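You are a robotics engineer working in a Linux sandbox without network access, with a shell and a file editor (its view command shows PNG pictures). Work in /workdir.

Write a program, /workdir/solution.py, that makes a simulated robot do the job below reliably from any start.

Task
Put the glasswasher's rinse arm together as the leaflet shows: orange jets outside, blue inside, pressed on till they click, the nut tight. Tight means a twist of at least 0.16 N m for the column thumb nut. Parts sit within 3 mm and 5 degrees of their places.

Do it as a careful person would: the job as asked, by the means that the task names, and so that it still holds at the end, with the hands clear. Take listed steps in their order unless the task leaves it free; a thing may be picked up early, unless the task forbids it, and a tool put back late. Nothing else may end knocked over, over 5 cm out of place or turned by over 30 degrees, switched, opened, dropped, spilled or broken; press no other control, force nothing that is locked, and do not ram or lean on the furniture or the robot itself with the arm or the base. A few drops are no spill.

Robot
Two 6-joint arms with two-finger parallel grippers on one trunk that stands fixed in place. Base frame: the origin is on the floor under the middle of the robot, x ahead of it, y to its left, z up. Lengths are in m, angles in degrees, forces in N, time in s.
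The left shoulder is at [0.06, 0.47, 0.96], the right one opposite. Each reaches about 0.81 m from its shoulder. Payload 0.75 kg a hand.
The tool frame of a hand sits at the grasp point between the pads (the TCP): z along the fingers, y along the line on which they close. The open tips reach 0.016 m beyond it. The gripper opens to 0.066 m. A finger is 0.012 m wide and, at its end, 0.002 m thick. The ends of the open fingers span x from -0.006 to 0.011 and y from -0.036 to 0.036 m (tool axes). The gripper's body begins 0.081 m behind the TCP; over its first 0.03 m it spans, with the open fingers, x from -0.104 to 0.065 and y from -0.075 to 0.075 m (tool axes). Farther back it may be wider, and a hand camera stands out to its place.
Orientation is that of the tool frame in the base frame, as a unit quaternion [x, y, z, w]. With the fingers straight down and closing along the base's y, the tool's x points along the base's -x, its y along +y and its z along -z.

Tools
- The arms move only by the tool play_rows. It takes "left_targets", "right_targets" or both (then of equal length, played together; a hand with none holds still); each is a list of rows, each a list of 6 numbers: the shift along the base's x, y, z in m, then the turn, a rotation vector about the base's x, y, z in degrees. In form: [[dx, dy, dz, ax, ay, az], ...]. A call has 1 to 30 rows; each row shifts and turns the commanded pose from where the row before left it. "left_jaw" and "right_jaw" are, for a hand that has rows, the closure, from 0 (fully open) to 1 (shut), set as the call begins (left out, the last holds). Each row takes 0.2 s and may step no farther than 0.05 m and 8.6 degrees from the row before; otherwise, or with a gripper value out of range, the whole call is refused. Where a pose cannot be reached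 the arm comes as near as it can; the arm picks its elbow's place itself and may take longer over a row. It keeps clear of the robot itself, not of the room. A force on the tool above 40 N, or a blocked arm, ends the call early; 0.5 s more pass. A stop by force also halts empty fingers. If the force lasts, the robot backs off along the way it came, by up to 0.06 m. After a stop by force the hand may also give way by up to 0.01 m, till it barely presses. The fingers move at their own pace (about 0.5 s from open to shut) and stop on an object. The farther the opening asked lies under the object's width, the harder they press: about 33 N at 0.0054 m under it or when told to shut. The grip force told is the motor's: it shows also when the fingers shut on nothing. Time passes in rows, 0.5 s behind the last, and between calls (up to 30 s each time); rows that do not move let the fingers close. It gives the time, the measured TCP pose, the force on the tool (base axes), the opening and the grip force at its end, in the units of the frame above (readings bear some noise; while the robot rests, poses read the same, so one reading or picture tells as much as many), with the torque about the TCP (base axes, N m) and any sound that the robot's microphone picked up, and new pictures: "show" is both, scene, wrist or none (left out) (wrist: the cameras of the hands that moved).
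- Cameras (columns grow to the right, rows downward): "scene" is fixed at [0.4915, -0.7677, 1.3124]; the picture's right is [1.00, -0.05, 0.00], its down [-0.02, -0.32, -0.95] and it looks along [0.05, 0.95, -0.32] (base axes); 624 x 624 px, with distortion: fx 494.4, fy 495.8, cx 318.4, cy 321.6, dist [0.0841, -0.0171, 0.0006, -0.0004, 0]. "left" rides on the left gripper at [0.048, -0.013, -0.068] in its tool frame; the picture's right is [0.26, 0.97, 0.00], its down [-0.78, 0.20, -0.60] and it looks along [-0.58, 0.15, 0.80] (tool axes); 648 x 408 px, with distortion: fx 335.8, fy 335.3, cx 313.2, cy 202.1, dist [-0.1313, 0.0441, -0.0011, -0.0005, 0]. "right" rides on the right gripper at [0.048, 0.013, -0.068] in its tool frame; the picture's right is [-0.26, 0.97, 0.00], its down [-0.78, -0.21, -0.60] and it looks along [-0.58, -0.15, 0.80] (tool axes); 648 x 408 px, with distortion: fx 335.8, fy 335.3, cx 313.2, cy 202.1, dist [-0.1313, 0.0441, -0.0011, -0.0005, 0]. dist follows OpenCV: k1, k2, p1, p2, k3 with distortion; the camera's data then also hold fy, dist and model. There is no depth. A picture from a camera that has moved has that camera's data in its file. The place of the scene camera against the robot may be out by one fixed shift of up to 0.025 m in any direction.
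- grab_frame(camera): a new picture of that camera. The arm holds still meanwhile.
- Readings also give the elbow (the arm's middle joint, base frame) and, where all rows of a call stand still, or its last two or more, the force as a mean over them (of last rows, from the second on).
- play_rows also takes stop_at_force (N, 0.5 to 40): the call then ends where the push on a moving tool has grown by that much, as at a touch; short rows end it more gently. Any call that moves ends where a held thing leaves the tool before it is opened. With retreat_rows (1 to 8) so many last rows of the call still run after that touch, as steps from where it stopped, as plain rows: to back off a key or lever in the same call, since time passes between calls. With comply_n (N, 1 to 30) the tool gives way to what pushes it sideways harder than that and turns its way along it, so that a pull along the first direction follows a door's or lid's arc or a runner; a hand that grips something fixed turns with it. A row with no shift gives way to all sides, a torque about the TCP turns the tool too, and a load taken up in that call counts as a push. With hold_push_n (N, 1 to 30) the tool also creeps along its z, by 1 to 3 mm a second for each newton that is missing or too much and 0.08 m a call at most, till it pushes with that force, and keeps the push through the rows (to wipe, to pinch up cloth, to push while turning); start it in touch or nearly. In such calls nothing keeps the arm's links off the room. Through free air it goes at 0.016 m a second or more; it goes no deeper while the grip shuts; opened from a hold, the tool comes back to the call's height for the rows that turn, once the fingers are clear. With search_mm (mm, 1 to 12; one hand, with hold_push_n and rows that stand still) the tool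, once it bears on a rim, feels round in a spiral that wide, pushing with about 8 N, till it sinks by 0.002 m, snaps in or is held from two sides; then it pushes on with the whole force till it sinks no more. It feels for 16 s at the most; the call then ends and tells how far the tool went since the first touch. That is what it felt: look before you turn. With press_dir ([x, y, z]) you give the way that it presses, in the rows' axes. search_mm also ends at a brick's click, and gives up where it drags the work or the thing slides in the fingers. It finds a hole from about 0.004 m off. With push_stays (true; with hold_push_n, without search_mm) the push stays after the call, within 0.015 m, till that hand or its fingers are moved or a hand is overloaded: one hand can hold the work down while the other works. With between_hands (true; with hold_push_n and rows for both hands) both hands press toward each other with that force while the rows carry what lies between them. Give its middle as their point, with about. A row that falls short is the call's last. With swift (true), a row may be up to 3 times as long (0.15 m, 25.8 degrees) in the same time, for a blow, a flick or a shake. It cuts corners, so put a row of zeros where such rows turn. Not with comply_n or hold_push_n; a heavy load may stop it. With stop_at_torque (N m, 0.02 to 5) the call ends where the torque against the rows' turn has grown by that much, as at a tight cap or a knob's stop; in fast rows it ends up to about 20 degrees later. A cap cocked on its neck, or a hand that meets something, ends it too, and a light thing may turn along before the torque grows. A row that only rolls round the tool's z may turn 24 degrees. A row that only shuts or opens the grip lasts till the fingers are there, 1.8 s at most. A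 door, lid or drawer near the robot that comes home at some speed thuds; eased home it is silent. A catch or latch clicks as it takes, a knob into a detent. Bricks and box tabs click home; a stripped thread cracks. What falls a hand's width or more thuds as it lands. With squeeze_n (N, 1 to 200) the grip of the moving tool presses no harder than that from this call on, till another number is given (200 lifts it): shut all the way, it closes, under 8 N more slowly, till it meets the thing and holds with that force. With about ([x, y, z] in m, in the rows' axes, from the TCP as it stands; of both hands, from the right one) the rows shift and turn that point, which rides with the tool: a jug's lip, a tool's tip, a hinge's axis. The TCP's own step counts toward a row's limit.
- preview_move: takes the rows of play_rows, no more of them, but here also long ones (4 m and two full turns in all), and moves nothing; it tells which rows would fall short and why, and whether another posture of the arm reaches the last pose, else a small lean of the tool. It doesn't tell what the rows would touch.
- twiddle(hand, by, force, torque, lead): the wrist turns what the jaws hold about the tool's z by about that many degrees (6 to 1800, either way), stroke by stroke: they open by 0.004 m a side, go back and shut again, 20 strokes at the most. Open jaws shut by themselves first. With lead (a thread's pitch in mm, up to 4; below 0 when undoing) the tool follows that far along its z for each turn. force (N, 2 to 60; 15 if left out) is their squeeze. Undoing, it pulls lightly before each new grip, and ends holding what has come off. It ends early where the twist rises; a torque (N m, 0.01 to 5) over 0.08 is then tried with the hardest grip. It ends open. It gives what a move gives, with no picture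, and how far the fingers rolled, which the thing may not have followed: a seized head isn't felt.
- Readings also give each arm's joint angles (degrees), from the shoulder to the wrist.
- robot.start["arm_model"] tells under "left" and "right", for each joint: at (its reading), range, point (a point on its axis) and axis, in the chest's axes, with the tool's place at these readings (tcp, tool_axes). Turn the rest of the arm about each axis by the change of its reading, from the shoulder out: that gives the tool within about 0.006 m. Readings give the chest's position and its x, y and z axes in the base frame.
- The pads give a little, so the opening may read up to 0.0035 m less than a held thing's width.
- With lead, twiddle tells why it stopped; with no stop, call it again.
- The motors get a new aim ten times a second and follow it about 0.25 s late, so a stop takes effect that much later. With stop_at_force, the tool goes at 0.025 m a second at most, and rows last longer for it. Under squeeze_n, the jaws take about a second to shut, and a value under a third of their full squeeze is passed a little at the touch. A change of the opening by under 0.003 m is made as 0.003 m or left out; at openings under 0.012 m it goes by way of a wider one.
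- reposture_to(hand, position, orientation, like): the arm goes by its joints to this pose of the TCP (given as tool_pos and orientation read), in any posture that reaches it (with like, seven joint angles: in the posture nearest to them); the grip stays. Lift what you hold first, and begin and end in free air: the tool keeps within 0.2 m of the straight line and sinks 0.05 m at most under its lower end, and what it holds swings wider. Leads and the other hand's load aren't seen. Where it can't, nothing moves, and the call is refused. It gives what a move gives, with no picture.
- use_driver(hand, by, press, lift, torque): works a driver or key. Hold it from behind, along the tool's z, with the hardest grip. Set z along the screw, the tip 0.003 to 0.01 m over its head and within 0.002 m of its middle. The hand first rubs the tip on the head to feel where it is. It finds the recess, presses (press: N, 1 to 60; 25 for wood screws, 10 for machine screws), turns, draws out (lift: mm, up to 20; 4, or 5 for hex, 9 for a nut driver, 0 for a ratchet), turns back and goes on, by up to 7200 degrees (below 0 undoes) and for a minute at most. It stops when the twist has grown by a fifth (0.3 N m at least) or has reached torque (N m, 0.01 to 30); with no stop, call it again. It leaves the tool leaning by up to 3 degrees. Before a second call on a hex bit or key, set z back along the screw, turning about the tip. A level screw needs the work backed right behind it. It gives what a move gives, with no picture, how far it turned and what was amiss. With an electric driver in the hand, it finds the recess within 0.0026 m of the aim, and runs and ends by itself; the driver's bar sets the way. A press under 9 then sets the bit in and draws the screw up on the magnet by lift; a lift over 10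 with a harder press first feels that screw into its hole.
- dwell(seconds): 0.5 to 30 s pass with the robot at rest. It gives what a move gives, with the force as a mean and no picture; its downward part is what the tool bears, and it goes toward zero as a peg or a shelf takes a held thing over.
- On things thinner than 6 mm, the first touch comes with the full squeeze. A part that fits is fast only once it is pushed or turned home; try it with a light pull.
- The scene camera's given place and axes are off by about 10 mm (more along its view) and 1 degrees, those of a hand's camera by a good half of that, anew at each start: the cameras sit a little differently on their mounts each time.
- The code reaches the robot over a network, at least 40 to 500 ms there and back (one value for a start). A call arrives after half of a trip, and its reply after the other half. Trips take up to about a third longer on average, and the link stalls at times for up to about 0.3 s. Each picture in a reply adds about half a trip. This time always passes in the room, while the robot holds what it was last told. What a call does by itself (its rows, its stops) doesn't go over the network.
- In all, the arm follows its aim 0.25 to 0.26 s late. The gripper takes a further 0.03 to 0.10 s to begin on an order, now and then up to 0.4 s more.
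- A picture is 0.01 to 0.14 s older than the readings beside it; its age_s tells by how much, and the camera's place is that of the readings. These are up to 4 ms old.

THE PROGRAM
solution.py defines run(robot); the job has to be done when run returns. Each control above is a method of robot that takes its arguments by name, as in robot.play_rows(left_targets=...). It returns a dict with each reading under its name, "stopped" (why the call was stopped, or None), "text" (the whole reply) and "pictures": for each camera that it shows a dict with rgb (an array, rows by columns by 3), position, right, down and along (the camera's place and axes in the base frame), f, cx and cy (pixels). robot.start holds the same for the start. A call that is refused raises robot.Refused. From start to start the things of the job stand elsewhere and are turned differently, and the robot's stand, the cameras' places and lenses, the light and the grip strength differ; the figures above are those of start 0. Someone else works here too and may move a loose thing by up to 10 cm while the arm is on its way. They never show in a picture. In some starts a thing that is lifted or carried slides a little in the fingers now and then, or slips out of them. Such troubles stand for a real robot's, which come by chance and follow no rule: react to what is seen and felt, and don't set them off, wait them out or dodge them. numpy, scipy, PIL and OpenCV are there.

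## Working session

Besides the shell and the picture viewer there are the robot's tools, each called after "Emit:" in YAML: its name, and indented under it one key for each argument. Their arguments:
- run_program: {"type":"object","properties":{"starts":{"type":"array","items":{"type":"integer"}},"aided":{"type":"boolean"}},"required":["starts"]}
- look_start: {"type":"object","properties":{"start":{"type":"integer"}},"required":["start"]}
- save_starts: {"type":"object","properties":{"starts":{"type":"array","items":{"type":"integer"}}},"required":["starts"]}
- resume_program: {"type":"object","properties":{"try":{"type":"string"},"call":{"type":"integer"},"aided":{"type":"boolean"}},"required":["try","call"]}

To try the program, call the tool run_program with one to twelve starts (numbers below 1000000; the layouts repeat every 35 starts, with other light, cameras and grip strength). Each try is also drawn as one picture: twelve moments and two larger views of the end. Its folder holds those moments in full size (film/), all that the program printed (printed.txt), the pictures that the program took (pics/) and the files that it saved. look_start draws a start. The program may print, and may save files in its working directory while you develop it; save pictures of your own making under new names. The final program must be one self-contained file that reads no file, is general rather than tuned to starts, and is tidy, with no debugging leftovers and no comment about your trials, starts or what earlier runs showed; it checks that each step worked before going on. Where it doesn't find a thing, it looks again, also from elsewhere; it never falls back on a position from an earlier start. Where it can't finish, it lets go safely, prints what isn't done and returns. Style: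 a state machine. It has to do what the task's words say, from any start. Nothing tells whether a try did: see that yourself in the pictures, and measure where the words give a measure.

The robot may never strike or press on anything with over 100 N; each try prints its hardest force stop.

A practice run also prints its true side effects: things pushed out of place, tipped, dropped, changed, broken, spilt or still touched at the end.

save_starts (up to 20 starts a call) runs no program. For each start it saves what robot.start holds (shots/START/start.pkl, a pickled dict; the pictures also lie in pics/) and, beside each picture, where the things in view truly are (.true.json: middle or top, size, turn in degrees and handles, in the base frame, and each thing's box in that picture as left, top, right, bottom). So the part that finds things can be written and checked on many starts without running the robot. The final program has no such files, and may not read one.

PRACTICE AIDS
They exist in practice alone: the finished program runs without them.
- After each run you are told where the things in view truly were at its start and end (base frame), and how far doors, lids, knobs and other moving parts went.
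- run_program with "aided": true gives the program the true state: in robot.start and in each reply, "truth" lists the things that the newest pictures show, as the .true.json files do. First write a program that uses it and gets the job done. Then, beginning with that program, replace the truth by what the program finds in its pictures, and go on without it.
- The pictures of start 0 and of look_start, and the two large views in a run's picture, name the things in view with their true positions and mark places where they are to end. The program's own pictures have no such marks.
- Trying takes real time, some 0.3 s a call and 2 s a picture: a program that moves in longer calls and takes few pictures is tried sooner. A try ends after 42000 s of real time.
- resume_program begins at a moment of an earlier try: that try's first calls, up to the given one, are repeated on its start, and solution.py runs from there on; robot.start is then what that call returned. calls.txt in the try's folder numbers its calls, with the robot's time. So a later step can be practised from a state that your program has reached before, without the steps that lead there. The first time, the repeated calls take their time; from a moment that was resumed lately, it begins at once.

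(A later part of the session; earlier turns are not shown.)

Emit:
run_program:
  starts: [373,384,388,389,390,394,396,398,401,402,403,407]
  aided: true

```text
start 373: the program ran to its end; ended at 577 s after 327 calls; force stops 0; side effects: none; picture: runs/025_start373/film.png
truly, at the start (base frame, m): rinse column middle [0.353, 0.191, 0.96], turned -60.0 degrees; bearing ring middle [0.463, 0.434, 0.918], turned -84.0 degrees; rinse arm middle [0.559, 0.282, 0.925], turned -87.0 degrees; thrust collar middle [0.332, 0.037, 0.911], turned -14.0 degrees; rinse jet middle [0.449, 0.035, 0.92], turned -148.0 degrees; rinse jet middle [0.403, 0.371, 0.92], turned 128.0 degrees; rinse jet middle [0.489, -0.019, 0.92], turned -107.0 degrees; rinse jet middle [0.491, 0.178, 0.92], turned 132.0 degrees; column thumb nut middle [0.503, -0.121, 0.907], turned 70.0 degrees; rinse parts board middle [0.47, 0.19, 0.909], turned -90.0 degrees
truly, at the end (base frame, m): rinse column middle [0.404, 0.189, 0.96], turned -62.0 degrees; rinse arm middle [0.404, 0.188, 0.973], turned -136.0 degrees; thrust collar middle [0.404, 0.188, 0.991], turned -16.0 degrees; rinse jet middle [0.314, 0.101, 0.988], turned -167.0 degrees; rinse jet middle [0.357, 0.143, 0.988], turned 132.0 degrees; rinse jet middle [0.45, 0.234, 0.988], turned 124.0 degrees; rinse jet middle [0.493, 0.276, 0.988], turned 74.0 degrees; column thumb nut middle [0.404, 0.189, 1.004], turned 109.0 degrees; teal t-shirt middle [0.398, 0.634, 0.932], its own corners (two of the hem, then the upper outer ends) [[0.319, 0.629, 0.901], [0.391, 0.639, 0.901], [0.448, 0.536, 0.901], [0.343, 0.711, 0.901]], the middle of its top edge [0.482, 0.612, 0.905], 20% lying open; bench brush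 middle [0.55, 0.57, 0.907], turned -82.0 degrees; rinse parts board middle [0.473, 0.19, 0.909], turned -90.0 degrees; sample pouch middle [0.62, -0.63, 0.906]
truly, parts that move: grinder crank turns from 0 (shut) to 360 (open) degrees: -0 at the start, -0 to -0 on the way, -0 at the end; print key slides from 0 (shut) to 3 (open) mm: -0 at the start, -0 to -0 on the way, -0 at the end
Setback: the white ring is not where it was.
The rinse arm is put together.

start 384: the program ran to its end; ended at 712 s after 414 calls; force stops 0; side effects: none; picture: runs/025_start384/film.png
truly, at the start (base frame, m): rinse column middle [0.48, 0.09, 0.96], turned -90.0 degrees; bearing ring middle [0.421, -0.025, 0.918], turned 179.0 degrees; rinse arm middle [0.614, -0.158, 0.925], turned 89.0 degrees; thrust collar middle [0.387, -0.179, 0.913], turned 23.0 degrees; rinse jet middle [0.492, -0.189, 0.92], turned -115.0 degrees; rinse jet middle [0.456, 0.235, 0.92], turned 137.0 degrees; rinse jet middle [0.525, -0.217, 0.908], turned -151.0 degrees; rinse jet middle [0.572, 0.202, 0.92], turned -163.0 degrees; column thumb nut middle [0.486, -0.111, 0.919], turned -161.0 degrees; rinse parts board middle [0.52, 0.09, 0.909], turned -90.0 degrees
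truly, at the end (base frame, m): rinse column middle [0.449, 0.124, 0.96], turned -93.0 degrees; bearing ring middle [0.45, 0.123, 0.954], turned 163.0 degrees; rinse arm middle [0.45, 0.123, 0.973], turned 137.0 degrees; thrust collar middle [0.45, 0.124, 0.991], turned -45.0 degrees; rinse jet middle [0.541, 0.038, 0.988], turned -138.0 degrees; rinse jet middle [0.402, 0.168, 0.988], turned 132.0 degrees; rinse jet middle [0.497, 0.079, 0.988], turned -121.0 degrees; rinse jet middle [0.359, 0.209, 0.988], turned 46.0 degrees; column thumb nut middle [0.449, 0.124, 1.004], turned -2.0 degrees; teal t-shirt middle [0.448, 0.534, 0.932], its own corners (two of the hem, then the upper outer ends) [[0.369, 0.529, 0.901], [0.441, 0.539, 0.901], [0.498, 0.436, 0.901], [0.393, 0.611, 0.901]], the middle of its top edge [0.532, 0.512, 0.905], 20% lying open; bench brush middle [0.6, 0.47, 0.907], turned -82.0 degrees; folded teal t-shirt middle [0.436, 0.816, 0.952], turned -90.0 degrees; folded teal t-shirt middle [0.442, 0.81, 0.931], turned -89.0 degrees; cupping bowl middle [0.63, 0.66, 0.931], turned -90.0 degrees; folded teal t-shirt middle [0.445, 0.814, 0.91], turned -91.0 degrees
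truly, parts that move: print key slides from 0 (shut) to 3 (open) mm: -0 at the start, -0 to -0 on the way, -0 at the end
The rinse arm is put together.

start 388: the program ran to its end; ended at 696 s after 356 calls; force stops 0; side effects: none; picture: runs/025_start388/film.png
truly, at the start (base frame, m): rinse column middle [0.43, 0.14, 0.96], turned -90.0 degrees; rinse arm middle [0.556, 0.161, 0.925], turned -84.0 degrees; thrust collar middle [0.344, -0.026, 0.917], turned 143.0 degrees; rinse jet middle [0.379, -0.131, 0.92], turned -96.0 degrees; rinse jet middle [0.417, 0.255, 0.92], turned -15.0 degrees; rinse jet middle [0.501, -0.174, 0.908], turned -166.0 degrees; column thumb nut middle [0.449, -0.207, 0.907], turned 30.0 degrees; rinse parts board middle [0.47, 0.14, 0.909], turned -90.0 degrees
truly, at the end (base frame, m): rinse column middle [0.43, 0.14, 0.96], turned -91.0 degrees; rinse arm middle [0.431, 0.14, 0.973], turned -149.0 degrees; rinse jet middle [0.323, 0.076, 0.988], turned -117.0 degrees; rinse jet middle [0.487, 0.173, 0.988], turned 100.0 degrees; rinse jet middle [0.375, 0.107, 0.988], turned -88.0 degrees; rinse jet middle [0.538, 0.204, 0.988], turned 32.0 degrees; column thumb nut middle [0.43, 0.14, 1.004], turned -129.0 degrees; teal t-shirt middle [0.398, 0.584, 0.932], its own corners (two of the hem, then the upper outer ends) [[0.319, 0.58, 0.901], [0.391, 0.589, 0.901], [0.447, 0.486, 0.901], [0.343, 0.661, 0.901]], the middle of its top edge [0.482, 0.562, 0.905], 20% lying open; bench brush middle [0.55, 0.52, 0.907], turned -82.0 degrees; cupping bowl middle [0.58, 0.71, 0.931], turned -90.0 degrees
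truly, parts that move: grinder crank turns from 0 (shut) to 360 (open) degrees: -0 at the start, -0 to -0 on the way, -0 at the end; print key slides from 0 (shut) to 3 (open) mm: -0 at the start, -0 to -0 on the way, -0 at the end
The rinse arm is put together.

start 389: the program ran to its end; ended at 763 s after 405 calls; force stops 0; side effects: none; picture: runs/025_start389/film.png
truly, at the start (base frame, m): rinse column middle [0.458, 0.146, 0.96], turned -35.0 degrees; rinse arm middle [0.598, 0.14, 0.925], turned -90.0 degrees; thrust collar middle [0.515, 0.025, 0.917], turned -133.0 degrees; rinse jet middle [0.399, -0.164, 0.908], turned 109.0 degrees; rinse jet middle [0.485, 0.269, 0.92], turned 11.0 degrees; rinse jet middle [0.397, -0.112, 0.92], turned 165.0 degrees; rinse jet middle [0.445, 0.286, 0.92], turned 137.0 degrees; column thumb nut middle [0.492, -0.207, 0.907], turned -57.0 degrees; rinse parts board middle [0.52, 0.14, 0.909], turned -90.0 degrees
truly, at the end (base frame, m): rinse column middle [0.458, 0.145, 0.96], turned -36.0 degrees; rinse arm middle [0.458, 0.145, 0.973], turned 24.0 degrees; rinse jet middle [0.572, 0.196, 0.988], turned 144.0 degrees; rinse jet middle [0.517, 0.172, 0.988], turned 55.0 degrees; rinse jet middle [0.398, 0.119, 0.988], turned -152.0 degrees; rinse jet middle [0.343, 0.094, 0.988], turned -156.0 degrees; column thumb nut middle [0.458, 0.145, 1.004], turned 18.0 degrees; teal t-shirt middle [0.448, 0.584, 0.932], its own corners (two of the hem, then the upper outer ends) [[0.369, 0.579, 0.901], [0.441, 0.589, 0.901], [0.498, 0.486, 0.901], [0.393, 0.661, 0.901]], the middle of its top edge [0.532, 0.562, 0.905], 20% lying open; bench brush middle [0.6, 0.52, 0.907], turned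 -82.0 degrees
truly, parts that move: print key slides from 0 (shut) to 3 (open) mm: -0 at the start, -0 to -0 on the way, -0 at the end
The rinse arm is put together.

start 390: the program ran to its end; ended at 613 s after 352 calls; force stops 0; side effects: none; picture: runs/025_start390/film.png
truly, at the start (base frame, m): rinse column middle [0.43, 0.09, 0.96], turned -90.0 degrees; bearing ring middle [0.485, 0.313, 0.918], turned 42.0 degrees; rinse arm middle [0.548, 0.09, 0.925], turned -90.0 degrees; thrust collar middle [0.557, -0.128, 0.917], turned -21.0 degrees; rinse jet middle [0.384, -0.178, 0.92], turned 166.0 degrees; rinse jet middle [0.445, 0.248, 0.92], turned -176.0 degrees; rinse jet middle [0.498, -0.251, 0.908], turned -113.0 degrees; rinse jet middle [0.378, 0.298, 0.92], turned -167.0 degrees; column thumb nut middle [0.5, -0.128, 0.919], turned -21.0 degrees; rinse parts board middle [0.47, 0.09, 0.909], turned -90.0 degrees
truly, at the end (base frame, m): rinse column middle [0.431, 0.09, 0.96], turned -89.0 degrees; bearing ring middle [0.431, 0.09, 0.954], turned 58.0 degrees; rinse arm middle [0.432, 0.09, 0.973], turned -117.0 degrees; thrust collar middle [0.431, 0.089, 0.991], turned 28.0 degrees; rinse jet middle [0.375, -0.021, 0.988], turned 92.0 degrees; rinse jet middle [0.462, 0.148, 0.988], turned 139.0 degrees; rinse jet middle [0.402, 0.032, 0.988], turned -133.0 degrees; rinse jet middle [0.489, 0.201, 0.988], turned 62.0 degrees; column thumb nut middle [0.431, 0.09, 1.004], turned 172.0 degrees; teal t-shirt middle [0.398, 0.534, 0.932], its own corners (two of the hem, then the upper outer ends) [[0.319, 0.53, 0.901], [0.391, 0.539, 0.901], [0.447, 0.436, 0.901], [0.343, 0.611, 0.901]], the middle of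 its top edge [0.482, 0.512, 0.905], 20% lying open; bench brush middle [0.55, 0.47, 0.907], turned -82.0 degrees; cupping bowl middle [0.58, 0.66, 0.931], turned -90.0 degrees; folded teal t-shirt middle [0.385, 0.816, 0.952], turned -90.0 degrees; folded teal t-shirt middle [0.392, 0.81, 0.931], turned -89.0 degrees; folded teal t-shirt middle [0.395, 0.815, 0.91], turned -91.0 degrees
truly, parts that move: grinder crank turns from 0 (shut) to 360 (open) degrees: -0 at the start, -0 to -0 on the way, -0 at the end; print key slides from 0 (shut) to 3 (open) mm: -0 at the start, -0 to -0 on the way, -0 at the end; label printer cover turns from 0 (shut) to 95 (open) degrees: -0 at the start, -0 to -0 on the way, -0 at the end
The rinse arm is put together.

start 394: the program ran to its end; ended at 745 s after 397 calls; force stops 0; side effects: none; picture: runs/025_start394/film.png
truly, at the start (base frame, m): rinse column middle [0.366, 0.141, 0.96], turned -69.0 degrees; bearing ring middle [0.467, 0.385, 0.918], turned 109.0 degrees; rinse arm middle [0.548, 0.14, 0.925], turned -90.0 degrees; thrust collar middle [0.567, -0.047, 0.917], turned -142.0 degrees; rinse jet middle [0.502, -0.201, 0.908], turned -34.0 degrees; rinse jet middle [0.451, 0.254, 0.92], turned 158.0 degrees; rinse jet middle [0.516, -0.05, 0.92], turned 158.0 degrees; rinse jet middle [0.569, 0.319, 0.92], turned 159.0 degrees; column thumb nut middle [0.382, -0.149, 0.919], turned 7.0 degrees; rinse parts board middle [0.47, 0.14, 0.909], turned -90.0 degrees
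truly, at the end (base frame, m): rinse column middle [0.404, 0.136, 0.96], turned -73.0 degrees; rinse arm middle [0.404, 0.136, 0.973], turned -161.0 degrees; rinse jet middle [0.286, 0.097, 0.988], turned 121.0 degrees; rinse jet middle [0.466, 0.157, 0.988], turned 80.0 degrees; rinse jet middle [0.343, 0.116, 0.988], turned -70.0 degrees; rinse jet middle [0.523, 0.176, 0.988], turned 74.0 degrees; column thumb nut middle [0.404, 0.136, 1.004], turned -72.0 degrees; teal t-shirt middle [0.398, 0.584, 0.932], its own corners (two of the hem, then the upper outer ends) [[0.319, 0.579, 0.901], [0.391, 0.589, 0.901], [0.448, 0.486, 0.901], [0.343, 0.661, 0.901]], the middle of its top edge [0.482, 0.562, 0.905], 20% lying open; bench brush middle [0.55, 0.52, 0.907], turned -82.0 degrees; cupping bowl middle [0.58, 0.71, 0.931], turned -90.0 degrees
truly, parts that move: grinder crank turns from 0 (shut) to 360 (open) degrees: -0 at the start, -0 to -0 on the way, -0 at the end; print key slides from 0 (shut) to 3 (open) mm: -0 at the start, -0 to -0 on the way, -0 at the end
Setback: the blue jet is not where it was.
The rinse arm is put together.

start 396: the program ran to its end; ended at 682 s after 400 calls; force stops 0; side effects: none; picture: runs/025_start396/film.png
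truly, at the start (base frame, m): rinse column middle [0.388, 0.108, 0.96], turned -2.0 degrees; bearing ring middle [0.4, 0.265, 0.918], turned -90.0 degrees; rinse arm middle [0.555, 0.311, 0.927], turned -94.0 degrees; thrust collar middle [0.364, 0.35, 0.917], turned 124.0 degrees; rinse jet middle [0.497, -0.026, 0.92], turned 174.0 degrees; rinse jet middle [0.45, 0.303, 0.92], turned -56.0 degrees; rinse jet middle [0.48, -0.186, 0.908], turned -90.0 degrees; rinse jet middle [0.398, 0.394, 0.92], turned -160.0 degrees; column thumb nut middle [0.374, -0.045, 0.919], turned 31.0 degrees; rinse parts board middle [0.47, 0.14, 0.909], turned -90.0 degrees; cup of grounds middle [0.67, 0.33, 0.933], turned -90.0 degrees
truly, at the end (base frame, m): rinse column middle [0.4, 0.103, 0.96], turned -2.0 degrees; rinse arm middle [0.401, 0.103, 0.973], turned -136.0 degrees; rinse jet middle [0.311, 0.017, 0.988], turned -176.0 degrees; rinse jet middle [0.448, 0.148, 0.988], turned 165.0 degrees; rinse jet middle [0.354, 0.058, 0.988], turned -137.0 degrees; rinse jet middle [0.491, 0.19, 0.988], turned 137.0 degrees; column thumb nut middle [0.4, 0.103, 1.004], turned -84.0 degrees; teal t-shirt middle [0.398, 0.584, 0.932], its own corners (two of the hem, then the upper outer ends) [[0.319, 0.579, 0.901], [0.391, 0.589, 0.901], [0.448, 0.486, 0.901], [0.343, 0.661, 0.901]], the middle of its top edge [0.482, 0.562, 0.905], 20% lying open; bench brush middle [0.55, 0.52, 0.907], turned -82.0 degrees; cupping bowl middle [0.58, 0.71, 0.931], turned -90.0 degrees
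truly, parts that move: grinder crank turns from 0 (shut) to 360 (open) degrees: -0 at the start, -0 to -0 on the way, -0 at the end; print key slides from 0 (shut) to 3 (open) mm: -0 at the start, -0 to -0 on the way, -0 at the end
Setback: the left hand's move ended early (stopped in row 3 (left hand): the held thing left the tool; the commanded pose is now the measured one).
The rinse arm is put together.

start 398: the program ran to its end; ended at 770 s after 370 calls; force stops 0; side effects: none; picture: runs/025_start398/film.png
truly, at the start (base frame, m): rinse column middle [0.395, 0.085, 0.96], turned 57.0 degrees; bearing ring middle [0.356, 0.325, 0.918], turned 124.0 degrees; rinse arm middle [0.568, 0.112, 0.925], turned -99.0 degrees; thrust collar middle [0.542, -0.168, 0.917], turned -82.0 degrees; rinse jet middle [0.498, -0.105, 0.92], turned 164.0 degrees; rinse jet middle [0.446, 0.2, 0.92], turned -176.0 degrees; rinse jet middle [0.356, -0.058, 0.92], turned -175.0 degrees; rinse jet middle [0.458, 0.282, 0.92], turned -166.0 degrees; column thumb nut middle [0.348, -0.131, 0.919], turned -124.0 degrees; rinse parts board middle [0.47, 0.09, 0.909], turned -90.0 degrees
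truly, at the end (base frame, m): rinse column middle [0.394, 0.086, 0.96], turned 57.0 degrees; rinse arm middle [0.394, 0.086, 0.973], turned -1.0 degrees; thrust collar middle [0.394, 0.086, 0.991], turned -7.0 degrees; rinse jet middle [0.269, 0.088, 0.988], turned -161.0 degrees; rinse jet middle [0.329, 0.087, 0.988], turned 106.0 degrees; rinse jet middle [0.459, 0.084, 0.988], turned 113.0 degrees; rinse jet middle [0.519, 0.083, 0.988], turned 147.0 degrees; column thumb nut middle [0.394, 0.086, 1.004], turned 59.0 degrees; teal t-shirt middle [0.398, 0.534, 0.932], its own corners (two of the hem, then the upper outer ends) [[0.319, 0.529, 0.901], [0.391, 0.539, 0.901], [0.448, 0.436, 0.901], [0.343, 0.611, 0.901]], the middle of its top edge [0.482, 0.512, 0.905], 20% lying open; bench brush middle [0.55, 0.47, 0.907], turned -82.0 degrees; folded teal t-shirt middle [0.386, 0.816, 0.952], turned -90.0 degrees; cupping bowl middle [0.58, 0.66, 0.931], turned -90.0 degrees; folded teal t-shirt middle [0.392, 0.81, 0.931], turned -89.0 degrees; folded teal t-shirt middle [0.395, 0.814, 0.91], turned -91.0 degrees
truly, parts that move: grinder crank turns from 0 (shut) to 360 (open) degrees: -0 at the start, -0 to -0 on the way, -0 at the end; print key slides from 0 (shut) to 3 (open) mm: -0 at the start, -0 to -0 on the way, -0 at the end; label printer cover turns from 0 (shut) to 95 (open) degrees: -0 at the start, -0 to -0 on the way, -0 at the end
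The rinse arm is put together.

start 401: the program ran to its end; ended at 733 s after 427 calls; force stops 0; side effects: none; picture: runs/025_start401/film.png
truly, at the start (base frame, m): rinse column middle [0.405, 0.078, 0.96], turned -47.0 degrees; bearing ring middle [0.533, 0.238, 0.918], turned 22.0 degrees; rinse arm middle [0.592, 0.144, 0.925], turned 89.0 degrees; thrust collar middle [0.532, -0.026, 0.917], turned -116.0 degrees; rinse jet middle [0.532, -0.192, 0.92], turned 175.0 degrees; rinse jet middle [0.394, -0.115, 0.92], turned 71.0 degrees; rinse jet middle [0.375, 0.302, 0.92], turned 103.0 degrees; column thumb nut middle [0.408, -0.216, 0.907], turned 66.0 degrees; rinse parts board middle [0.47, 0.09, 0.909], turned -90.0 degrees
truly, at the end (base frame, m): rinse column middle [0.404, 0.078, 0.96], turned -50.0 degrees; rinse arm middle [0.404, 0.078, 0.973], turned 62.0 degrees; rinse jet middle [0.463, 0.188, 0.988], turned 176.0 degrees; rinse jet middle [0.373, 0.021, 0.988], turned 180.0 degrees; rinse jet middle [0.435, 0.135, 0.988], turned 167.0 degrees; rinse jet middle [0.345, -0.032, 0.988], turned 107.0 degrees; column thumb nut middle [0.404, 0.078, 1.004], turned -86.0 degrees; teal t-shirt middle [0.398, 0.534, 0.932], its own corners (two of the hem, then the upper outer ends) [[0.319, 0.529, 0.901], [0.391, 0.539, 0.901], [0.448, 0.436, 0.901], [0.343, 0.611, 0.901]], the middle of its top edge [0.482, 0.512, 0.905], 20% lying open; bench brush middle [0.55, 0.47, 0.907], turned -82.0 degrees; cupping bowl middle [0.58, 0.66, 0.931], turned -90.0 degrees; folded teal t-shirt middle [0.386, 0.816, 0.952], turned -90.0 degrees; folded teal t-shirt middle [0.392, 0.81, 0.931], turned -89.0 degrees; folded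 teal t-shirt middle [0.395, 0.814, 0.91], turned -91.0 degrees
truly, parts that move: grinder crank turns from 0 (shut) to 360 (open) degrees: -0 at the start, -0 to -0 on the way, -0 at the end; print key slides from 0 (shut) to 3 (open) mm: -0 at the start, -0 to -0 on the way, -0 at the end; label printer cover turns from 0 (shut) to 95 (open) degrees: -0 at the start, -0 to -0 on the way, -0 at the end
The rinse arm is put together.

start 402: the program ran to its end; ended at 562 s after 324 calls; force stops 0; side effects: none; picture: runs/025_start402/film.png
truly, at the start (base frame, m): rinse column middle [0.403, 0.139, 0.96], turned -10.0 degrees; bearing ring middle [0.396, 0.322, 0.918], turned -1.0 degrees; rinse arm middle [0.526, 0.159, 0.925], turned 88.0 degrees; thrust collar middle [0.562, -0.055, 0.917], turned 150.0 degrees; rinse jet middle [0.363, -0.085, 0.92], turned 150.0 degrees; rinse jet middle [0.467, 0.257, 0.92], turned 94.0 degrees; rinse jet middle [0.368, -0.017, 0.92], turned -180.0 degrees; rinse jet middle [0.372, 0.364, 0.92], turned -65.0 degrees; column thumb nut middle [0.515, -0.085, 0.919], turned 178.0 degrees; teal t-shirt middle [0.398, 0.584, 0.932], its own corners (two of the hem, then the upper outer ends) [[0.319, 0.579, 0.901], [0.391, 0.589, 0.901], [0.448, 0.486, 0.901], [0.343, 0.661, 0.901]], the middle of its top edge [0.482, 0.562, 0.905], 20% lying open; folded teal t-shirt middle [0.386, 0.866, 0.952], turned -90.0 degrees; folded teal t-shirt middle [0.392, 0.86, 0.931], turned -89.0 degrees; folded teal t-shirt middle [0.395, 0.864, 0.91], turned -91.0 degrees; rinse parts board middle [0.476, 0.131, 0.909], turned -90.0 degrees; cupping bowl middle [0.58, 0.71, 0.931], turned -90.0 degrees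; bench brush middle [0.55, 0.52, 0.907], turned -82.0 degrees
truly, at the end (base frame, m): rinse column middle [0.402, 0.139, 0.96], turned -11.0 degrees; rinse arm middle [0.402, 0.139, 0.973], turned 138.0 degrees; thrust collar middle [0.402, 0.139, 0.991], turned -162.0 degrees; rinse jet middle [0.495, 0.055, 0.988], turned -116.0 degrees; rinse jet middle [0.451, 0.095, 0.988], turned -165.0 degrees; rinse jet middle [0.354, 0.182, 0.988], turned 19.0 degrees; rinse jet middle [0.309, 0.222, 0.988], turned 121.0 degrees; column thumb nut middle [0.402, 0.139, 1.004], turned 82.0 degrees; teal t-shirt middle [0.398, 0.584, 0.932], its own corners (two of the hem, then the upper outer ends) [[0.319, 0.579, 0.901], [0.391, 0.589, 0.901], [0.448, 0.486, 0.901], [0.343, 0.661, 0.901]], the middle of its top edge [0.482, 0.562, 0.905], 20% lying open; bench brush middle [0.55, 0.52, 0.907], turned -82.0 degrees; cupping bowl middle [0.58, 0.71, 0.931], turned -90.0 degrees
truly, parts that move: grinder crank turns from 0 (shut) to 360 (open) degrees: -0 at the start, -0 to -0 on the way, -0 at the end; print key slides from 0 (shut) to 3 (open) mm: -0 at the start, -0 to -0 on the way, -0 at the end
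The rinse arm is put together.

start 403: the program ran to its end; ended at 395 s after 125 calls; force stops 0; side effects: none; picture: runs/025_start403/film.png
truly, at the start (base frame, m): rinse column middle [0.379, 0.124, 0.96], turned 163.0 degrees; bearing ring middle [0.36, 0.39, 0.918], turned 143.0 degrees; rinse arm middle [0.57, 0.182, 0.925], turned 94.0 degrees; thrust collar middle [0.573, -0.038, 0.917], turned 23.0 degrees; rinse jet middle [0.382, -0.185, 0.908], turned -65.0 degrees; rinse jet middle [0.417, 0.285, 0.92], turned -163.0 degrees; rinse jet middle [0.499, -0.027, 0.92], turned -158.0 degrees; rinse jet middle [0.498, 0.395, 0.92], turned 159.0 degrees; column thumb nut middle [0.385, -0.042, 0.919], turned -54.0 degrees; rinse parts board middle [0.47, 0.14, 0.909], turned -90.0 degrees; cup of grounds middle [0.67, 0.33, 0.933], turned -90.0 degrees; roasted bean jar middle [0.71, 0.2, 0.95], turned -90.0 degrees
truly, at the end (base frame, m): rinse column middle [0.403, 0.12, 0.96], turned 162.0 degrees; rinse arm middle [0.402, 0.12, 0.973], turned 53.0 degrees; thrust collar middle [0.573, -0.038, 0.917], turned 23.0 degrees; rinse jet middle [0.382, -0.185, 0.908], turned -65.0 degrees; rinse jet middle [0.416, 0.283, 0.92], turned -136.0 degrees; rinse jet middle [0.497, -0.027, 0.92], turned -178.0 degrees; rinse jet middle [0.496, 0.395, 0.92], turned 179.0 degrees; column thumb nut middle [0.385, -0.042, 0.919], turned -54.0 degrees; teal t-shirt middle [0.398, 0.584, 0.932], its own corners (two of the hem, then the upper outer ends) [[0.319, 0.579, 0.901], [0.391, 0.589, 0.901], [0.448, 0.486, 0.901], [0.343, 0.661, 0.901]], the middle of its top edge [0.482, 0.562, 0.905], 20% lying open; bench brush middle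 [0.55, 0.52, 0.907], turned -82.0 degrees; cupping bowl middle [0.58, 0.71, 0.931], turned -90.0 degrees; rinse parts board middle [0.47, 0.14, 0.909], turned -90.0 degrees
truly, parts that move: grinder crank turns from 0 (shut) to 360 (open) degrees: -0 at the start, -0 to -0 on the way, -0 at the end; print key slides from 0 (shut) to 3 (open) mm: -0 at the start, -0 to -0 on the way, -0 at the end
Setback: the rinse arm is not seen on its seat.
Setback: the rinse arm is nowhere to be seen.
Setback: the rinse arm is nowhere to be seen.
Setback: the rinse arm is nowhere to be seen.
Not done: rinse arm, blue jet, blue jet, orange jet, orange jet, red collar, thumb nut.

start 407: the program ran to its end; ended at 851 s after 410 calls; force stops 0; side effects: none; picture: runs/025_start407/film.png
truly, at the start (base frame, m): rinse column middle [0.48, 0.14, 0.96], turned -90.0 degrees; bearing ring middle [0.501, 0.368, 0.918], turned -26.0 degrees; rinse arm middle [0.62, 0.173, 0.925], turned 92.0 degrees; thrust collar middle [0.541, 0.033, 0.917], turned 45.0 degrees; rinse jet middle [0.524, -0.175, 0.908], turned -141.0 degrees; rinse jet middle [0.543, 0.282, 0.92], turned -119.0 degrees; rinse jet middle [0.414, -0.107, 0.92], turned 75.0 degrees; rinse jet middle [0.417, 0.403, 0.92], turned -62.0 degrees; column thumb nut middle [0.461, -0.141, 0.919], turned 119.0 degrees; teal t-shirt middle [0.448, 0.584, 0.932], its own corners (two of the hem, then the upper outer ends) [[0.369, 0.579, 0.901], [0.441, 0.589, 0.901], [0.498, 0.486, 0.901], [0.393, 0.661, 0.901]], the middle of its top edge [0.532, 0.562, 0.905], 20% lying open; folded teal t-shirt middle [0.436, 0.866, 0.952], turned -90.0 degrees; folded teal t-shirt middle [0.442,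 0.86, 0.931], turned -89.0 degrees; folded teal t-shirt middle [0.445, 0.864, 0.91], turned -91.0 degrees; rinse parts board middle [0.52, 0.14, 0.909], turned -90.0 degrees; cupping bowl middle [0.63, 0.71, 0.931], turned -90.0 degrees; bench brush middle [0.6, 0.52, 0.907], turned -82.0 degrees
truly, at the end (base frame, m): rinse column middle [0.467, 0.15, 0.96], turned -90.0 degrees; bearing ring middle [0.466, 0.15, 0.954], turned -131.0 degrees; rinse arm middle [0.466, 0.149, 0.973], turned -150.0 degrees; thrust collar middle [0.467, 0.15, 0.991], turned 159.0 degrees; rinse jet middle [0.358, 0.086, 0.988], turned -165.0 degrees; rinse jet middle [0.522, 0.182, 0.988], turned 152.0 degrees; rinse jet middle [0.41, 0.117, 0.988], turned -149.0 degrees; rinse jet middle [0.574, 0.212, 0.988], turned 114.0 degrees; column thumb nut middle [0.467, 0.15, 1.004], turned -37.0 degrees; teal t-shirt middle [0.448, 0.584, 0.932], its own corners (two of the hem, then the upper outer ends) [[0.369, 0.579, 0.901], [0.441, 0.589, 0.901], [0.498, 0.486, 0.901], [0.393, 0.661, 0.901]], the middle of its top edge [0.532, 0.562, 0.905], 20% lying open; bench brush middle [0.6, 0.52, 0.907], turned -82.0 degrees
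truly, parts that move: print key slides from 0 (shut) to 3 (open) mm: -0 at the start, -0 to -0 on the way, -0 at the end; grinder crank turns from 0 (shut) to 360 (open) degrees: -0 at the start, -0 to -0 on the way, -0 at the end
Setback: the red collar is not where it was.
The rinse arm is put together.
```

```bash
cd /workdir && cp -r src src_025 && grep -n "thread_on rinse" runs/025_start403/log.txt && awk '/== thread_on rinse arm/{f=1} f' runs/025_start403/log.txt | cut -c1-200 | head -60; ls runs/025_start403/fit | tr '\n' ' '
```

```text
112:== thread_on rinse arm t=124 cpu=36
== thread_on rinse arm t=124 cpu=36
  53 128s l travel    r11 [346.7 149.2 1048.9] F[1 0 4] w40.7   
     held [-0.9 -0.0 22.8] p-16.0 ay-0.4 taken [-1.2 0.0 23.5] p-15.1 s0.65 n145 [345.8 143.9 1026.7] t0.3   TRUE [348 142 1039] y59 t1
     assembly True [401.2 123.1 912.2] t0.1 [401.3 123.0 912.2] y0.0 s0.77 n273   TRUE [403 120 960] y162 t0 
  54 130s l glide     r6 [402.4 127.6 1036.0] F[-12 9 -7] w40.7   
     settled [0.3 -0.8 -1.3]
  55 132s l glide     r3 [403.8 128.2 1024.5] F[9 -7 4] w40.7   
  56 133s l glide     r2 [402.7 127.5 1017.8] F[11 -7 6] w40.7   
  57 134s l glide     r3 [401.8 126.1 1010.4] F[2 -0 11] w40.3   
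  58 135s l glide     r3 [401.6 125.9 1009.1] F[2 0 18] w40.3   
  59 138s l stir      r11 [401.3 126.1 1008.9] F[7 -6 13] w40.3   
     stirred 1.2 [-0.9 -4.4 11.7]
  60 141s l stir      r11 [401.4 126.2 1008.7] F[4 -5 8] w40.3   
     stirred 2.2 [-1.1 -6.1 11.7]
     lowered [-0.3 -2.6 26.7] of [41.2 33.2 25.2 17.2 9.2 -1.0]
  61 142s l relax     r2 [401.2 126.3 1008.7] F[-11 8 -6] w40.3   
  62 143s l let_go    r3 [401.7 125.8 1008.9] F[-4 3 -2] w58.1   
  63 145s l release   r5 [403.9 125.4 1053.1] F[-11 8 -6] w58.1   
== verify rinse arm t=145 cpu=36
     assembly False [401.1 122.8 912.0] t0.5 [401.3 123.0 912.2] y63.9 s0.35 n435 s0.35 n435 s0.35 n435   TRUE [403 120 960] y162 t0   TRUE [402 118 1000] y63 t8
  64 152s l travel    r17 [361.9 135.8 1068.1] F[10 -10 5] w66.1   
     assembly False [401.0 122.9 912.5] t0.2 [401.3 123.0 912.2] y62.4 s0.31 n521 s0.33 n404 s0.33 n404   TRUE [403 120 960] y162 t0   TRUE [402 118 1000] y63 t8
  65 159s l travel    r15 [421.1 179.5 1083.4] F[-13 8 -8] w66.1   
     assembly False [400.9 123.4 912.4] t0.1 [401.3 123.0 912.2] y64.0 s0.39 n446 s0.39 n446 s0.39 n446   TRUE [403 120 960] y162 t0   TRUE [402 118 1000] y63 t8
  66 165s l park      r16 [297.7 469.9 1160.5] F[7 -1 6] w66.1   
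  67 170s r travel    r19 [361.8 28.0 1059.2] F[-10 -14 -6] w66.1   
     assembly False [400.9 122.7 911.2] t0.2 [401.3 123.0 912.2] y63.2 s0.39 n459 s0.39 n459 s0.39 n459   TRUE [403 120 960] y162 t0   TRUE [402 118 1000] y63 t8
!! SETBACK the rinse arm is not seen on its seat
== recover rinse arm t=170 cpu=47
  68 173s r draw_off  r2 [362.2 28.4 1059.7] F[-8 -10 -3] w66.1   
  69 174s r draw_off  r1 [362.9 27.7 1072.2] F[-11 -15 -8] w66.1   
  70 175s r take_command r0 [363.1 27.7 1072.3] F[-11 -15 -8] w66.1   
== choose rinse arm t=175 cpu=47
== look_closely rinse arm t=175 cpu=47
  71 179s r park      r17 [300.1 -470.5 1160.0] F[8 0 6] w66.1   
  72 183s l travel    r15 [417.3 121.7 1008.6] F[-16 13 -7] w66.1   
     find rinse arm False [401.2 121.6 912.5] t1.6 h60 s0.14 c1.00   TRUE [402 120 973] y53 t0
  73 188s l travel    r19 [393.2 174.8 1027.3] F[0 -0 5] w66.1   
     find rinse arm False [395.8 126.3 911.7] t0.0 h60 s0.17 c0.85   TRUE [402 120 973] y53 t0
== seek rinse arm t=188 cpu=50
  74 193s l travel    r11 [375.9 126.3 1077.8] F[-10 18 -9] w66.1   
     find rinse arm False [522.2 287.8 912.1] t0.0 h56 s0.44 c0.99   TRUE [402 120 973] y53 t0
  75 196s l travel    r8 [456.5 181.8 1055.8] F[12 -8 3] w66.1   
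     find rinse arm False
  76 202s l travel    r13 [350.5 225.2 1037.4] F[10 -7 2] w66.1   
     find rinse arm False
  77 206s l travel    r11 [269.1 139.7 1061.0] F[-5 9 -5] w66.1   
     find rinse arm False
  78 213s l travel    r19 [549.4 159.6 1076.7] F[-18 9 -8] w66.1   
     find rinse arm False
  79 217s l travel    r8 [371.6 4.3 1071.8] F[12 -14 3] w66.1   
     find rinse arm False
  80 225s l travel    r28 [364.3 360.4 1064.0] F[8 -4 2] w66.1   
     find rinse arm False
  81 231s l park      r16 [299.0 469.7 1159.8] F[1 -1 -6] w66.1   
  82 235s r travel    r16 [509.1 -133.5 995.4] F[-15 -8 -3] w66.1   
     find rinse arm False
  83 240s r park      r14 [299.2 -470.6 1158.6] F[8 1 6] w66.1   
  84 245s l travel    r20 [535.9 324.9 1072.4] F[-15 6 -6] w66.1   
     find rinse arm False
012_find.jpg 013_near.jpg 022_find.jpg 023_find.jpg 024_near.jpg 032_held.jpg 033_asm.jpg 033_held.jpg 045_asm.jpg 045_placering.jpg 046_find.jpg 047_near.jpg 052_held.jpg 053_asm.jpg 053_held.jpg 063_asm.jpg 064_asm.jpg 065_asm.jpg 067_asm.jpg 072_find.jpg 073_find.jpg 074_find.jpg 092_find.jpg 121_find.jpg 
```

```bash
cd /workdir && for s in 373 384 388 389 390 394 396 398 401 402 407; do echo "--- $s $(grep -c '== press_home' runs/025_start$s/log.txt) press_home; pops $(grep -c ' pop' runs/025_start$s/log.txt); snaps $(grep -o 'snap' runs/025_start$s/log.txt | wc -l); $(grep -E 'TURN' runs/025_start$s/log.txt | cut -c1-60) $(tail -1 runs/025_start$s/log.txt)"; done
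```

```text
--- 373 0 press_home; pops 0; snaps 4;  END [] t=577 cpu=63 rss=256
--- 384 0 press_home; pops 0; snaps 4;  END [] t=712 cpu=73 rss=256
--- 388 1 press_home; pops 0; snaps 5;  END [] t=696 cpu=61 rss=256
--- 389 0 press_home; pops 0; snaps 4;  END [] t=763 cpu=71 rss=256
--- 390 0 press_home; pops 0; snaps 4;  END [] t=613 cpu=67 rss=256
--- 394 1 press_home; pops 0; snaps 5;  END [] t=745 cpu=59 rss=255
--- 396 1 press_home; pops 0; snaps 6;  END [] t=682 cpu=64 rss=255
--- 398 1 press_home; pops 0; snaps 6;  END [] t=770 cpu=55 rss=256
--- 401 1 press_home; pops 0; snaps 6;  END [] t=733 cpu=66 rss=255
--- 402 0 press_home; pops 0; snaps 4;  END [] t=562 cpu=58 rss=255
--- 407 1 press_home; pops 0; snaps 5;  END [] t=850 cpu=74 rss=255
```

```bash
cd /workdir && for s in 388 394 396 398 401 407; do echo "--- $s"; grep -E "snap|pop|thud|== set_jet|== press_home|SETBACK" runs/025_start$s/log.txt | cut -c1-110; done
```

```text
--- 388
== set_jet blue jet t=166 cpu=41
  75 182s r press     r3 [373.1 97.5 988.4] F[-4 -4 20] w15.0  snap 
== set_jet blue jet t=238 cpu=47
  110 253s l press     r3 [481.5 180.4 987.8] F[1 -1 15] w14.8  snap 
== set_jet orange jet t=278 cpu=49
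  129 293s r press     r3 [316.5 71.1 983.5] F[0 -2 15] w14.6  snap 
== set_jet orange jet t=321 cpu=51
== press_home orange jet t=344 cpu=52
  173 378s l press     r3 [537.4 209.7 1002.6] F[-7 4 13] w14.4  snap 
  173 378s r press     r3 [322.1 73.9 999.0] F[7 12 21] w14.6  snap 
--- 394
== set_jet blue jet t=195 cpu=38
  94 211s r press     r3 [352.6 94.3 991.6] F[-3 -5 19] w14.6  snap 
!! SETBACK the blue jet is not where it was
== set_jet blue jet t=252 cpu=41
  121 265s l press     r3 [471.4 173.7 988.8] F[8 -3 20] w14.9  snap 
== set_jet orange jet t=296 cpu=43
== set_jet orange jet t=351 cpu=44
  181 372s l press     r3 [531.2 186.7 984.6] F[-1 -1 14] w14.9  snap 
== press_home orange jet t=375 cpu=46
  210 420s l press     r3 [524.8 182.0 997.4] F[6 -2 27] w14.9  snap 
  210 420s r press     r3 [289.5 92.4 997.3] F[4 8 26] w14.4  snap 
--- 396
== set_jet blue jet t=179 cpu=42
  97 195s r press     r3 [351.7 50.6 990.3] F[-1 -2 18] w15.1  snap 
== set_jet blue jet t=251 cpu=49
  135 269s l press     r3 [442.9 157.4 990.4] F[1 -3 21] w14.6  snap 
== set_jet orange jet t=293 cpu=51
!! SETBACK the left hand's move ended early (stopped in row 3 (left hand): the held thing left the tool; the c
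== set_jet orange jet t=342 cpu=52
== press_home orange jet t=365 cpu=54
  218 402s l press     r3 [492.5 196.7 996.8] F[-6 4 15] w14.6  snap 
  218 402s r press     r3 [315.8 16.3 1007.5] F[1 3 20] w14.3  snap 
  219 403s l press     r3 [492.0 197.3 996.9] F[-11 7 18] w14.6  snap 
  219 403s r press     r3 [316.8 15.7 1006.4] F[-5 -6 18] w14.3  snap 
--- 398
== set_jet blue jet t=189 cpu=39
  84 213s l press     r3 [460.9 90.0 990.6] F[4 -3 22] w14.8  snap 
== set_jet blue jet t=240 cpu=41
  106 258s l press     r3 [329.4 96.6 990.5] F[3 -1 21] w14.8  snap 
== set_jet orange jet t=280 cpu=42
== set_jet orange jet t=327 cpu=44
== press_home orange jet t=351 cpu=45
  169 390s l press     r3 [270.6 85.7 997.4] F[-0 -2 18] w14.8  snap 
  169 390s r press     r3 [522.1 71.2 998.3] F[12 11 17] w14.4  snap 
  170 392s l press     r3 [270.6 85.9 997.0] F[-0 -0 21] w14.8  snap 
  170 392s r press     r3 [522.0 70.8 997.1] F[-8 -5 14] w14.4  snap 
--- 401
== set_jet blue jet t=155 cpu=39
  83 172s l press     r3 [368.6 18.8 988.1] F[-1 7 22] w14.6  snap 
== set_jet blue jet t=229 cpu=47
  118 244s l press     r3 [429.2 138.4 990.2] F[-3 4 20] w14.6  snap 
== set_jet orange jet t=264 cpu=48
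== set_jet orange jet t=345 cpu=54
== press_home orange jet t=369 cpu=55
  209 400s l press     r3 [462.3 189.4 998.0] F[-5 3 15] w14.6  snap 
  209 400s r press     r3 [350.2 -31.5 999.2] F[6 9 21] w14.8  snap 
  210 402s l press     r3 [462.0 189.4 997.6] F[2 -2 23] w14.6  snap 
  210 402s r press     r3 [350.6 -31.7 996.3] F[4 5 22] w14.6  snap 
--- 407
== set_jet blue jet t=232 cpu=51
  105 248s l press     r3 [518.6 189.1 989.3] F[4 0 17] w14.4  snap 
== set_jet blue jet t=309 cpu=56
  141 328s r press     r3 [403.3 108.7 986.7] F[4 12 27] w14.4  snap 
== set_jet orange jet t=355 cpu=58
  168 379s r press     r3 [345.7 85.8 981.2] F[1 5 21] w14.8  snap 
== set_jet orange jet t=411 cpu=59
== press_home orange jet t=433 cpu=60
  213 470s l press     r3 [574.9 218.2 996.9] F[-6 3 18] w14.8  snap 
  213 470s r press     r3 [359.6 79.7 998.4] F[5 8 23] w14.8  snap 
!! SETBACK the red collar is not where it was
```

```bash
cd /workdir && python - <<'EOF'
import cv2,numpy as np
fs=['053_held','063_asm','064_asm','065_asm','067_asm','072_find']
ims=[cv2.imread(f'runs/025_start403/fit/{f}.jpg') for f in fs]
cv2.imwrite('dev/m.png',np.vstack([np.hstack(ims[:3]),np.hstack(ims[3:])]))
EOF
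```

```text
(no output)
```

View /workdir/dev/m.png

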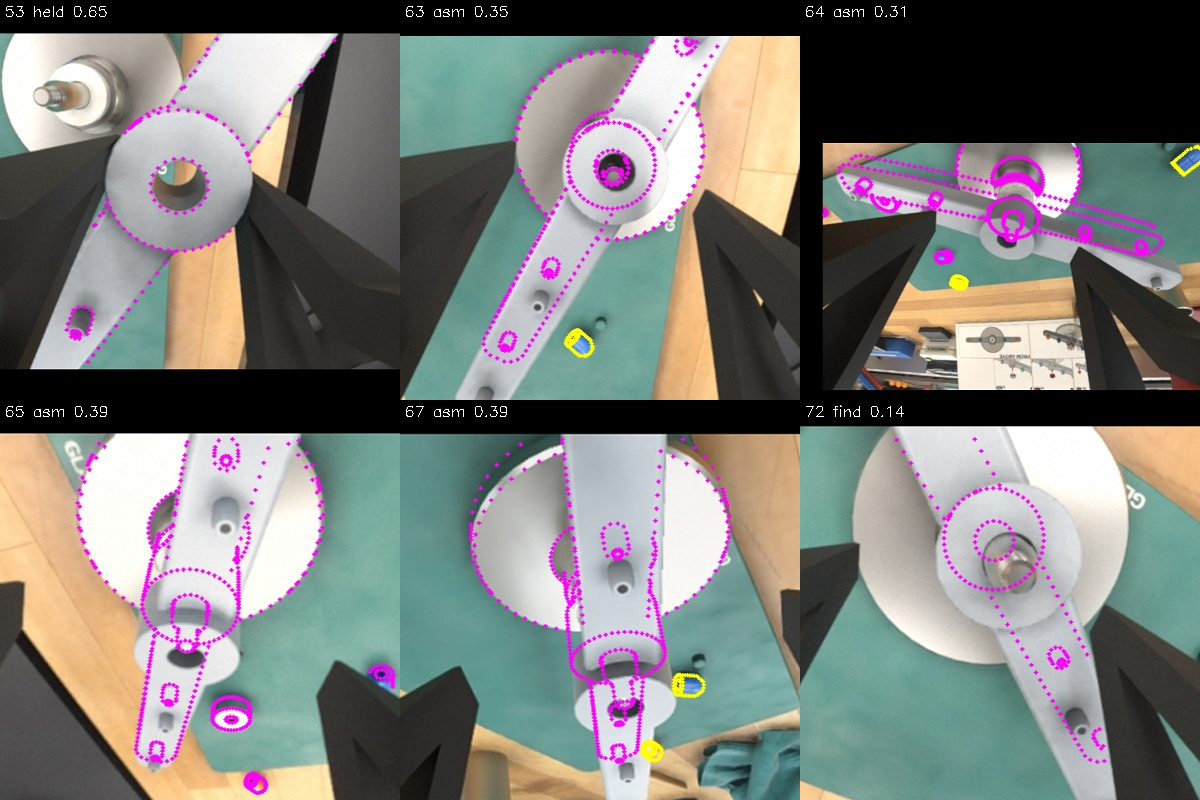

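```bash
cd /workdir && grep -n -E "^(COLUMN|RING|ARM|COLLAR|NUT|JET|SPIGOTS) ?=" -A3 src/50_shapes.py | head -50; for r in runs/02[345]_start*; do awk -v r=$(basename $r) '/^== /{st=$2" "$3" "$4} /stirred/{n++} /lowered/{ if (st ~ /^thread_on/) printf "%s %s st%d %s %s %s | ", r, substr(st,11,5), n, $2,$3,$4; n=0} END{print ""}' $r/log.txt; done | sed 's/_start/:/g; s/ | [0-9]*:[0-9]* / | /g' | cut -c1-200
```

```text
130:COLUMN = Shape(Turned([(0, 0), (63.8, 0, SOFT), (63.6, 11, SOFT), (61.9, 14), (26, 14), (20, 21, SOFT), (20, 35),
131-                       (7.3, 36, SOFT), (7.3, 81, SOFT), (4, 85.5, SOFT), (4, 95, SOFT), (3.1, 96), (0, 96)]))
132:RING = washer(17, 7.45, 11.4)
133:COLLAR = washer(12.9, 7.5, 9.7)
134:NUT = Shape(Turned([(4.3, -7.5), (10, -7.5), (10, -3.4, SOFT), (14.8, -3.4), (14.8, 7.5), (4.3, 7.5)]))
135:JET = Shape(Turned([(0, 0), (4.2, 0, SOFT), (4.2, -10), (7.9, -10), (8.1, 5, SOFT), (5, 10), (1.4, 10),
136-                    (1.4, 9.5, SOFT), (0, 9.5)]))
137:SPIGOTS = (-0.125, -0.065, 0.065, 0.125)
138-HUB = Turned([(8, 0, SOFT), (20.6, 0), (20.6, 26), (8, 26)])
139-BAR = Bar([(-145.5, -7.5), (-137, -13.5), (137, -13.5), (145.5, -7.5),
140-           (145.5, 7.5), (137, 13.5), (-137, 13.5), (-145.5, 7.5)], 0.8, 17.4)
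--
142:ARM = Shape(HUB, BAR, *(Placed(SPIGOT, (x, 0, 0)) for x in SPIGOTS))
143-
144-
145-# ------------------------------------------------------------------ fitting a shape to pictures
023:1 white st0 [0.2 -0.1 0.2] | rinse st1 [0.9 -1.3 1.2] | red c st0 [0.6 -0.7 2.9] | 
023:14 white st1 [0.6 -0.4 2.3] | rinse st0 [0.9 -0.5 1.3] | red c st0 [-0.3 0.2 1.0] | 
023:19 white st0 [-1.0 0.8 1.0] | rinse st4 [0.0 0.2 2.7] | red c st1 [0.5 -0.5 -0.8] | 
023:20 white st0 [0.8 1.0 -0.2] | rinse st2 [3.9 -0.5 36.9] | rinse st4 [-0.1 -0.5 0.4] | red c st2 [3.2 0.7 10.1] | red c st1 [0.7 0.6 0.8] | 
023:21 white st1 [1.0 -1.1 1.3] | rinse st0 [-0.0 -0.7 1.3] | 
023:30 white st0 [-0.2 -0.4 -0.4] | rinse st0 [0.9 -0.4 0.2] | red c st1 [0.5 -0.4 -0.5] | 
023:31 white st0 [1.0 -0.7 0.2] | rinse st0 [0.5 -0.5 1.8] | red c st0 [0.1 -1.1 1.6] | 
023:32 white st0 [0.8 -0.3 -0.1] | rinse st0 [0.3 -1.5 1.2] | red c st1 [-0.1 0.4 -1.1] | 
023:6 white st3 [0.3 -0.7 0.0] | rinse st4 [-0.6 0.4 22.6] | red c st0 [-0.3 0.7 -0.2] | 
023:8 white st0 [0.1 -0.5 -0.1] | rinse st1 [1.0 1.0 -0.3] | red c st0 [-0.5 0.3 0.8] | 
024:350 white st1 [0.7 -0.1 1.5] | rinse st1 [0.5 -0.7 1.6] | red c st0 [-0.0 0.3 -0.1] | 
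024:352 white st0 [0.4 -0.7 0.6] | rinse st1 [0.3 0.3 1.9] | red c st0 [-0.4 -0.4 -0.8] | 
024:357 white st0 [-0.1 0.3 0.6] | rinse st0 [-0.2 -1.1 1.9] | red c st1 [0.5 -0.6 0.8] | 
024:360 white st3 [0.8 -0.1 -0.3] | rinse st3 [0.1 -0.2 1.1] | red c st2 [0.7 0.9 -1.0] | 
024:362 white st0 [-0.0 0.3 0.6] | rinse st1 [-0.1 -1.0 1.3] | red c st1 [0.1 0.0 -0.6] | 
024:365 white st0 [0.2 0.2 0.8] | rinse st3 [0.2 0.9 23.3] | red c st1 [-0.0 -0.3 -0.7] | 
024:373 white st0 [-0.0 -0.4 0.9] | rinse st3 [0.2 -0.6 15.6] | 
024:374 white st0 [0.1 0.1 0.3] | rinse st2 [0.2 -0.6 0.9] | red c st0 [-0.8 -0.1 0.4] | 
024:375 white st0 [-0.3 0.5 -0.3] | rinse st2 [-0.9 -2.7 36.5] | rinse st0 [0.2 -0.7 0.7] | red c st0 [0.8 0.3 -0.4] | 
024:379 white st0 [-0.7 0.5 1.0] | rinse st2 [0.1 -0.3 2.6] | red c st0 [-0.2 0.5 1.9] | 
024:383 white st0 [-0.1 -0.3 0.9] | rinse st1 [0.4 -0.5 -0.8] | red c st1 [1.0 -0.1 -0.7] | 
024:384 white st1 [0.3 -0.4 0.7] | rinse st2 [0.7 -0.1 22.3] | 
025:373 white st0 [-0.5 -0.4 0.3] | rinse st0 [0.4 -0.5 2.1] | red c st0 [0.8 -0.2 2.8] | 
025:384 white st3 [0.9 -0.7 2.8] | rinse st2 [1.0 -0.4 0.1] | red c st0 [-0.1 -0.1 -0.4] | 
025:388 white st0 [0.3 -0.7 1.7] | rinse st0 [0.4 -0.7 1.6] | red c st0 [-0.3 0.0 1.5] | 
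025:389 white st0 [-0.6 0.2 -0.3] | rinse st1 [0.5 -0.6 0.7] | red c st1 [-0.1 0.0 -0.3] | 
025:390 white st0 [0.3 -0.4 0.1] | rinse st2 [0.6 -0.1 0.9] | red c st0 [0.4 -0.2 -0.8] | 
025:394 white st0 [-0.1 -0.1 1.9] | rinse st1 [-0.3 -0.6 0.6] | red c st0 [-0.3 0.4 0.5] | 
025:396 white st1 [0.6 -0.7 0.1] | rinse st3 [0.0 -1.1 1.0] | red c st0 [-1.2 0.0 -0.5] | 
025:398 white st0 [-0.2 -0.0 0.2] | rinse st1 [0.1 -0.9 0.3] | red c st0 [-0.0 1.1 -0.1] | 
025:401 white st0 [-0.3 -0.1 0.5] | rinse st1 [0.5 -0.9 0.9] | red c st1 [1.1 -0.3 0.7] | 
025:402 white st0 [-0.1 0.1 1.1] | rinse st0 [-0.2 0.2 1.0] | red c st0 [-0.1 0.4 1.8] | 
025:403 white st0 [0.6 -0.4 -0.1] | rinse st2 [-0.3 -2.6 26.7] | 
025:407 white st0 [-0.1 0.1 0.3] | rinse st2 [0.2 -1.0 1.0] | red c st1 [0.8 -0.1 1.7] | 
```

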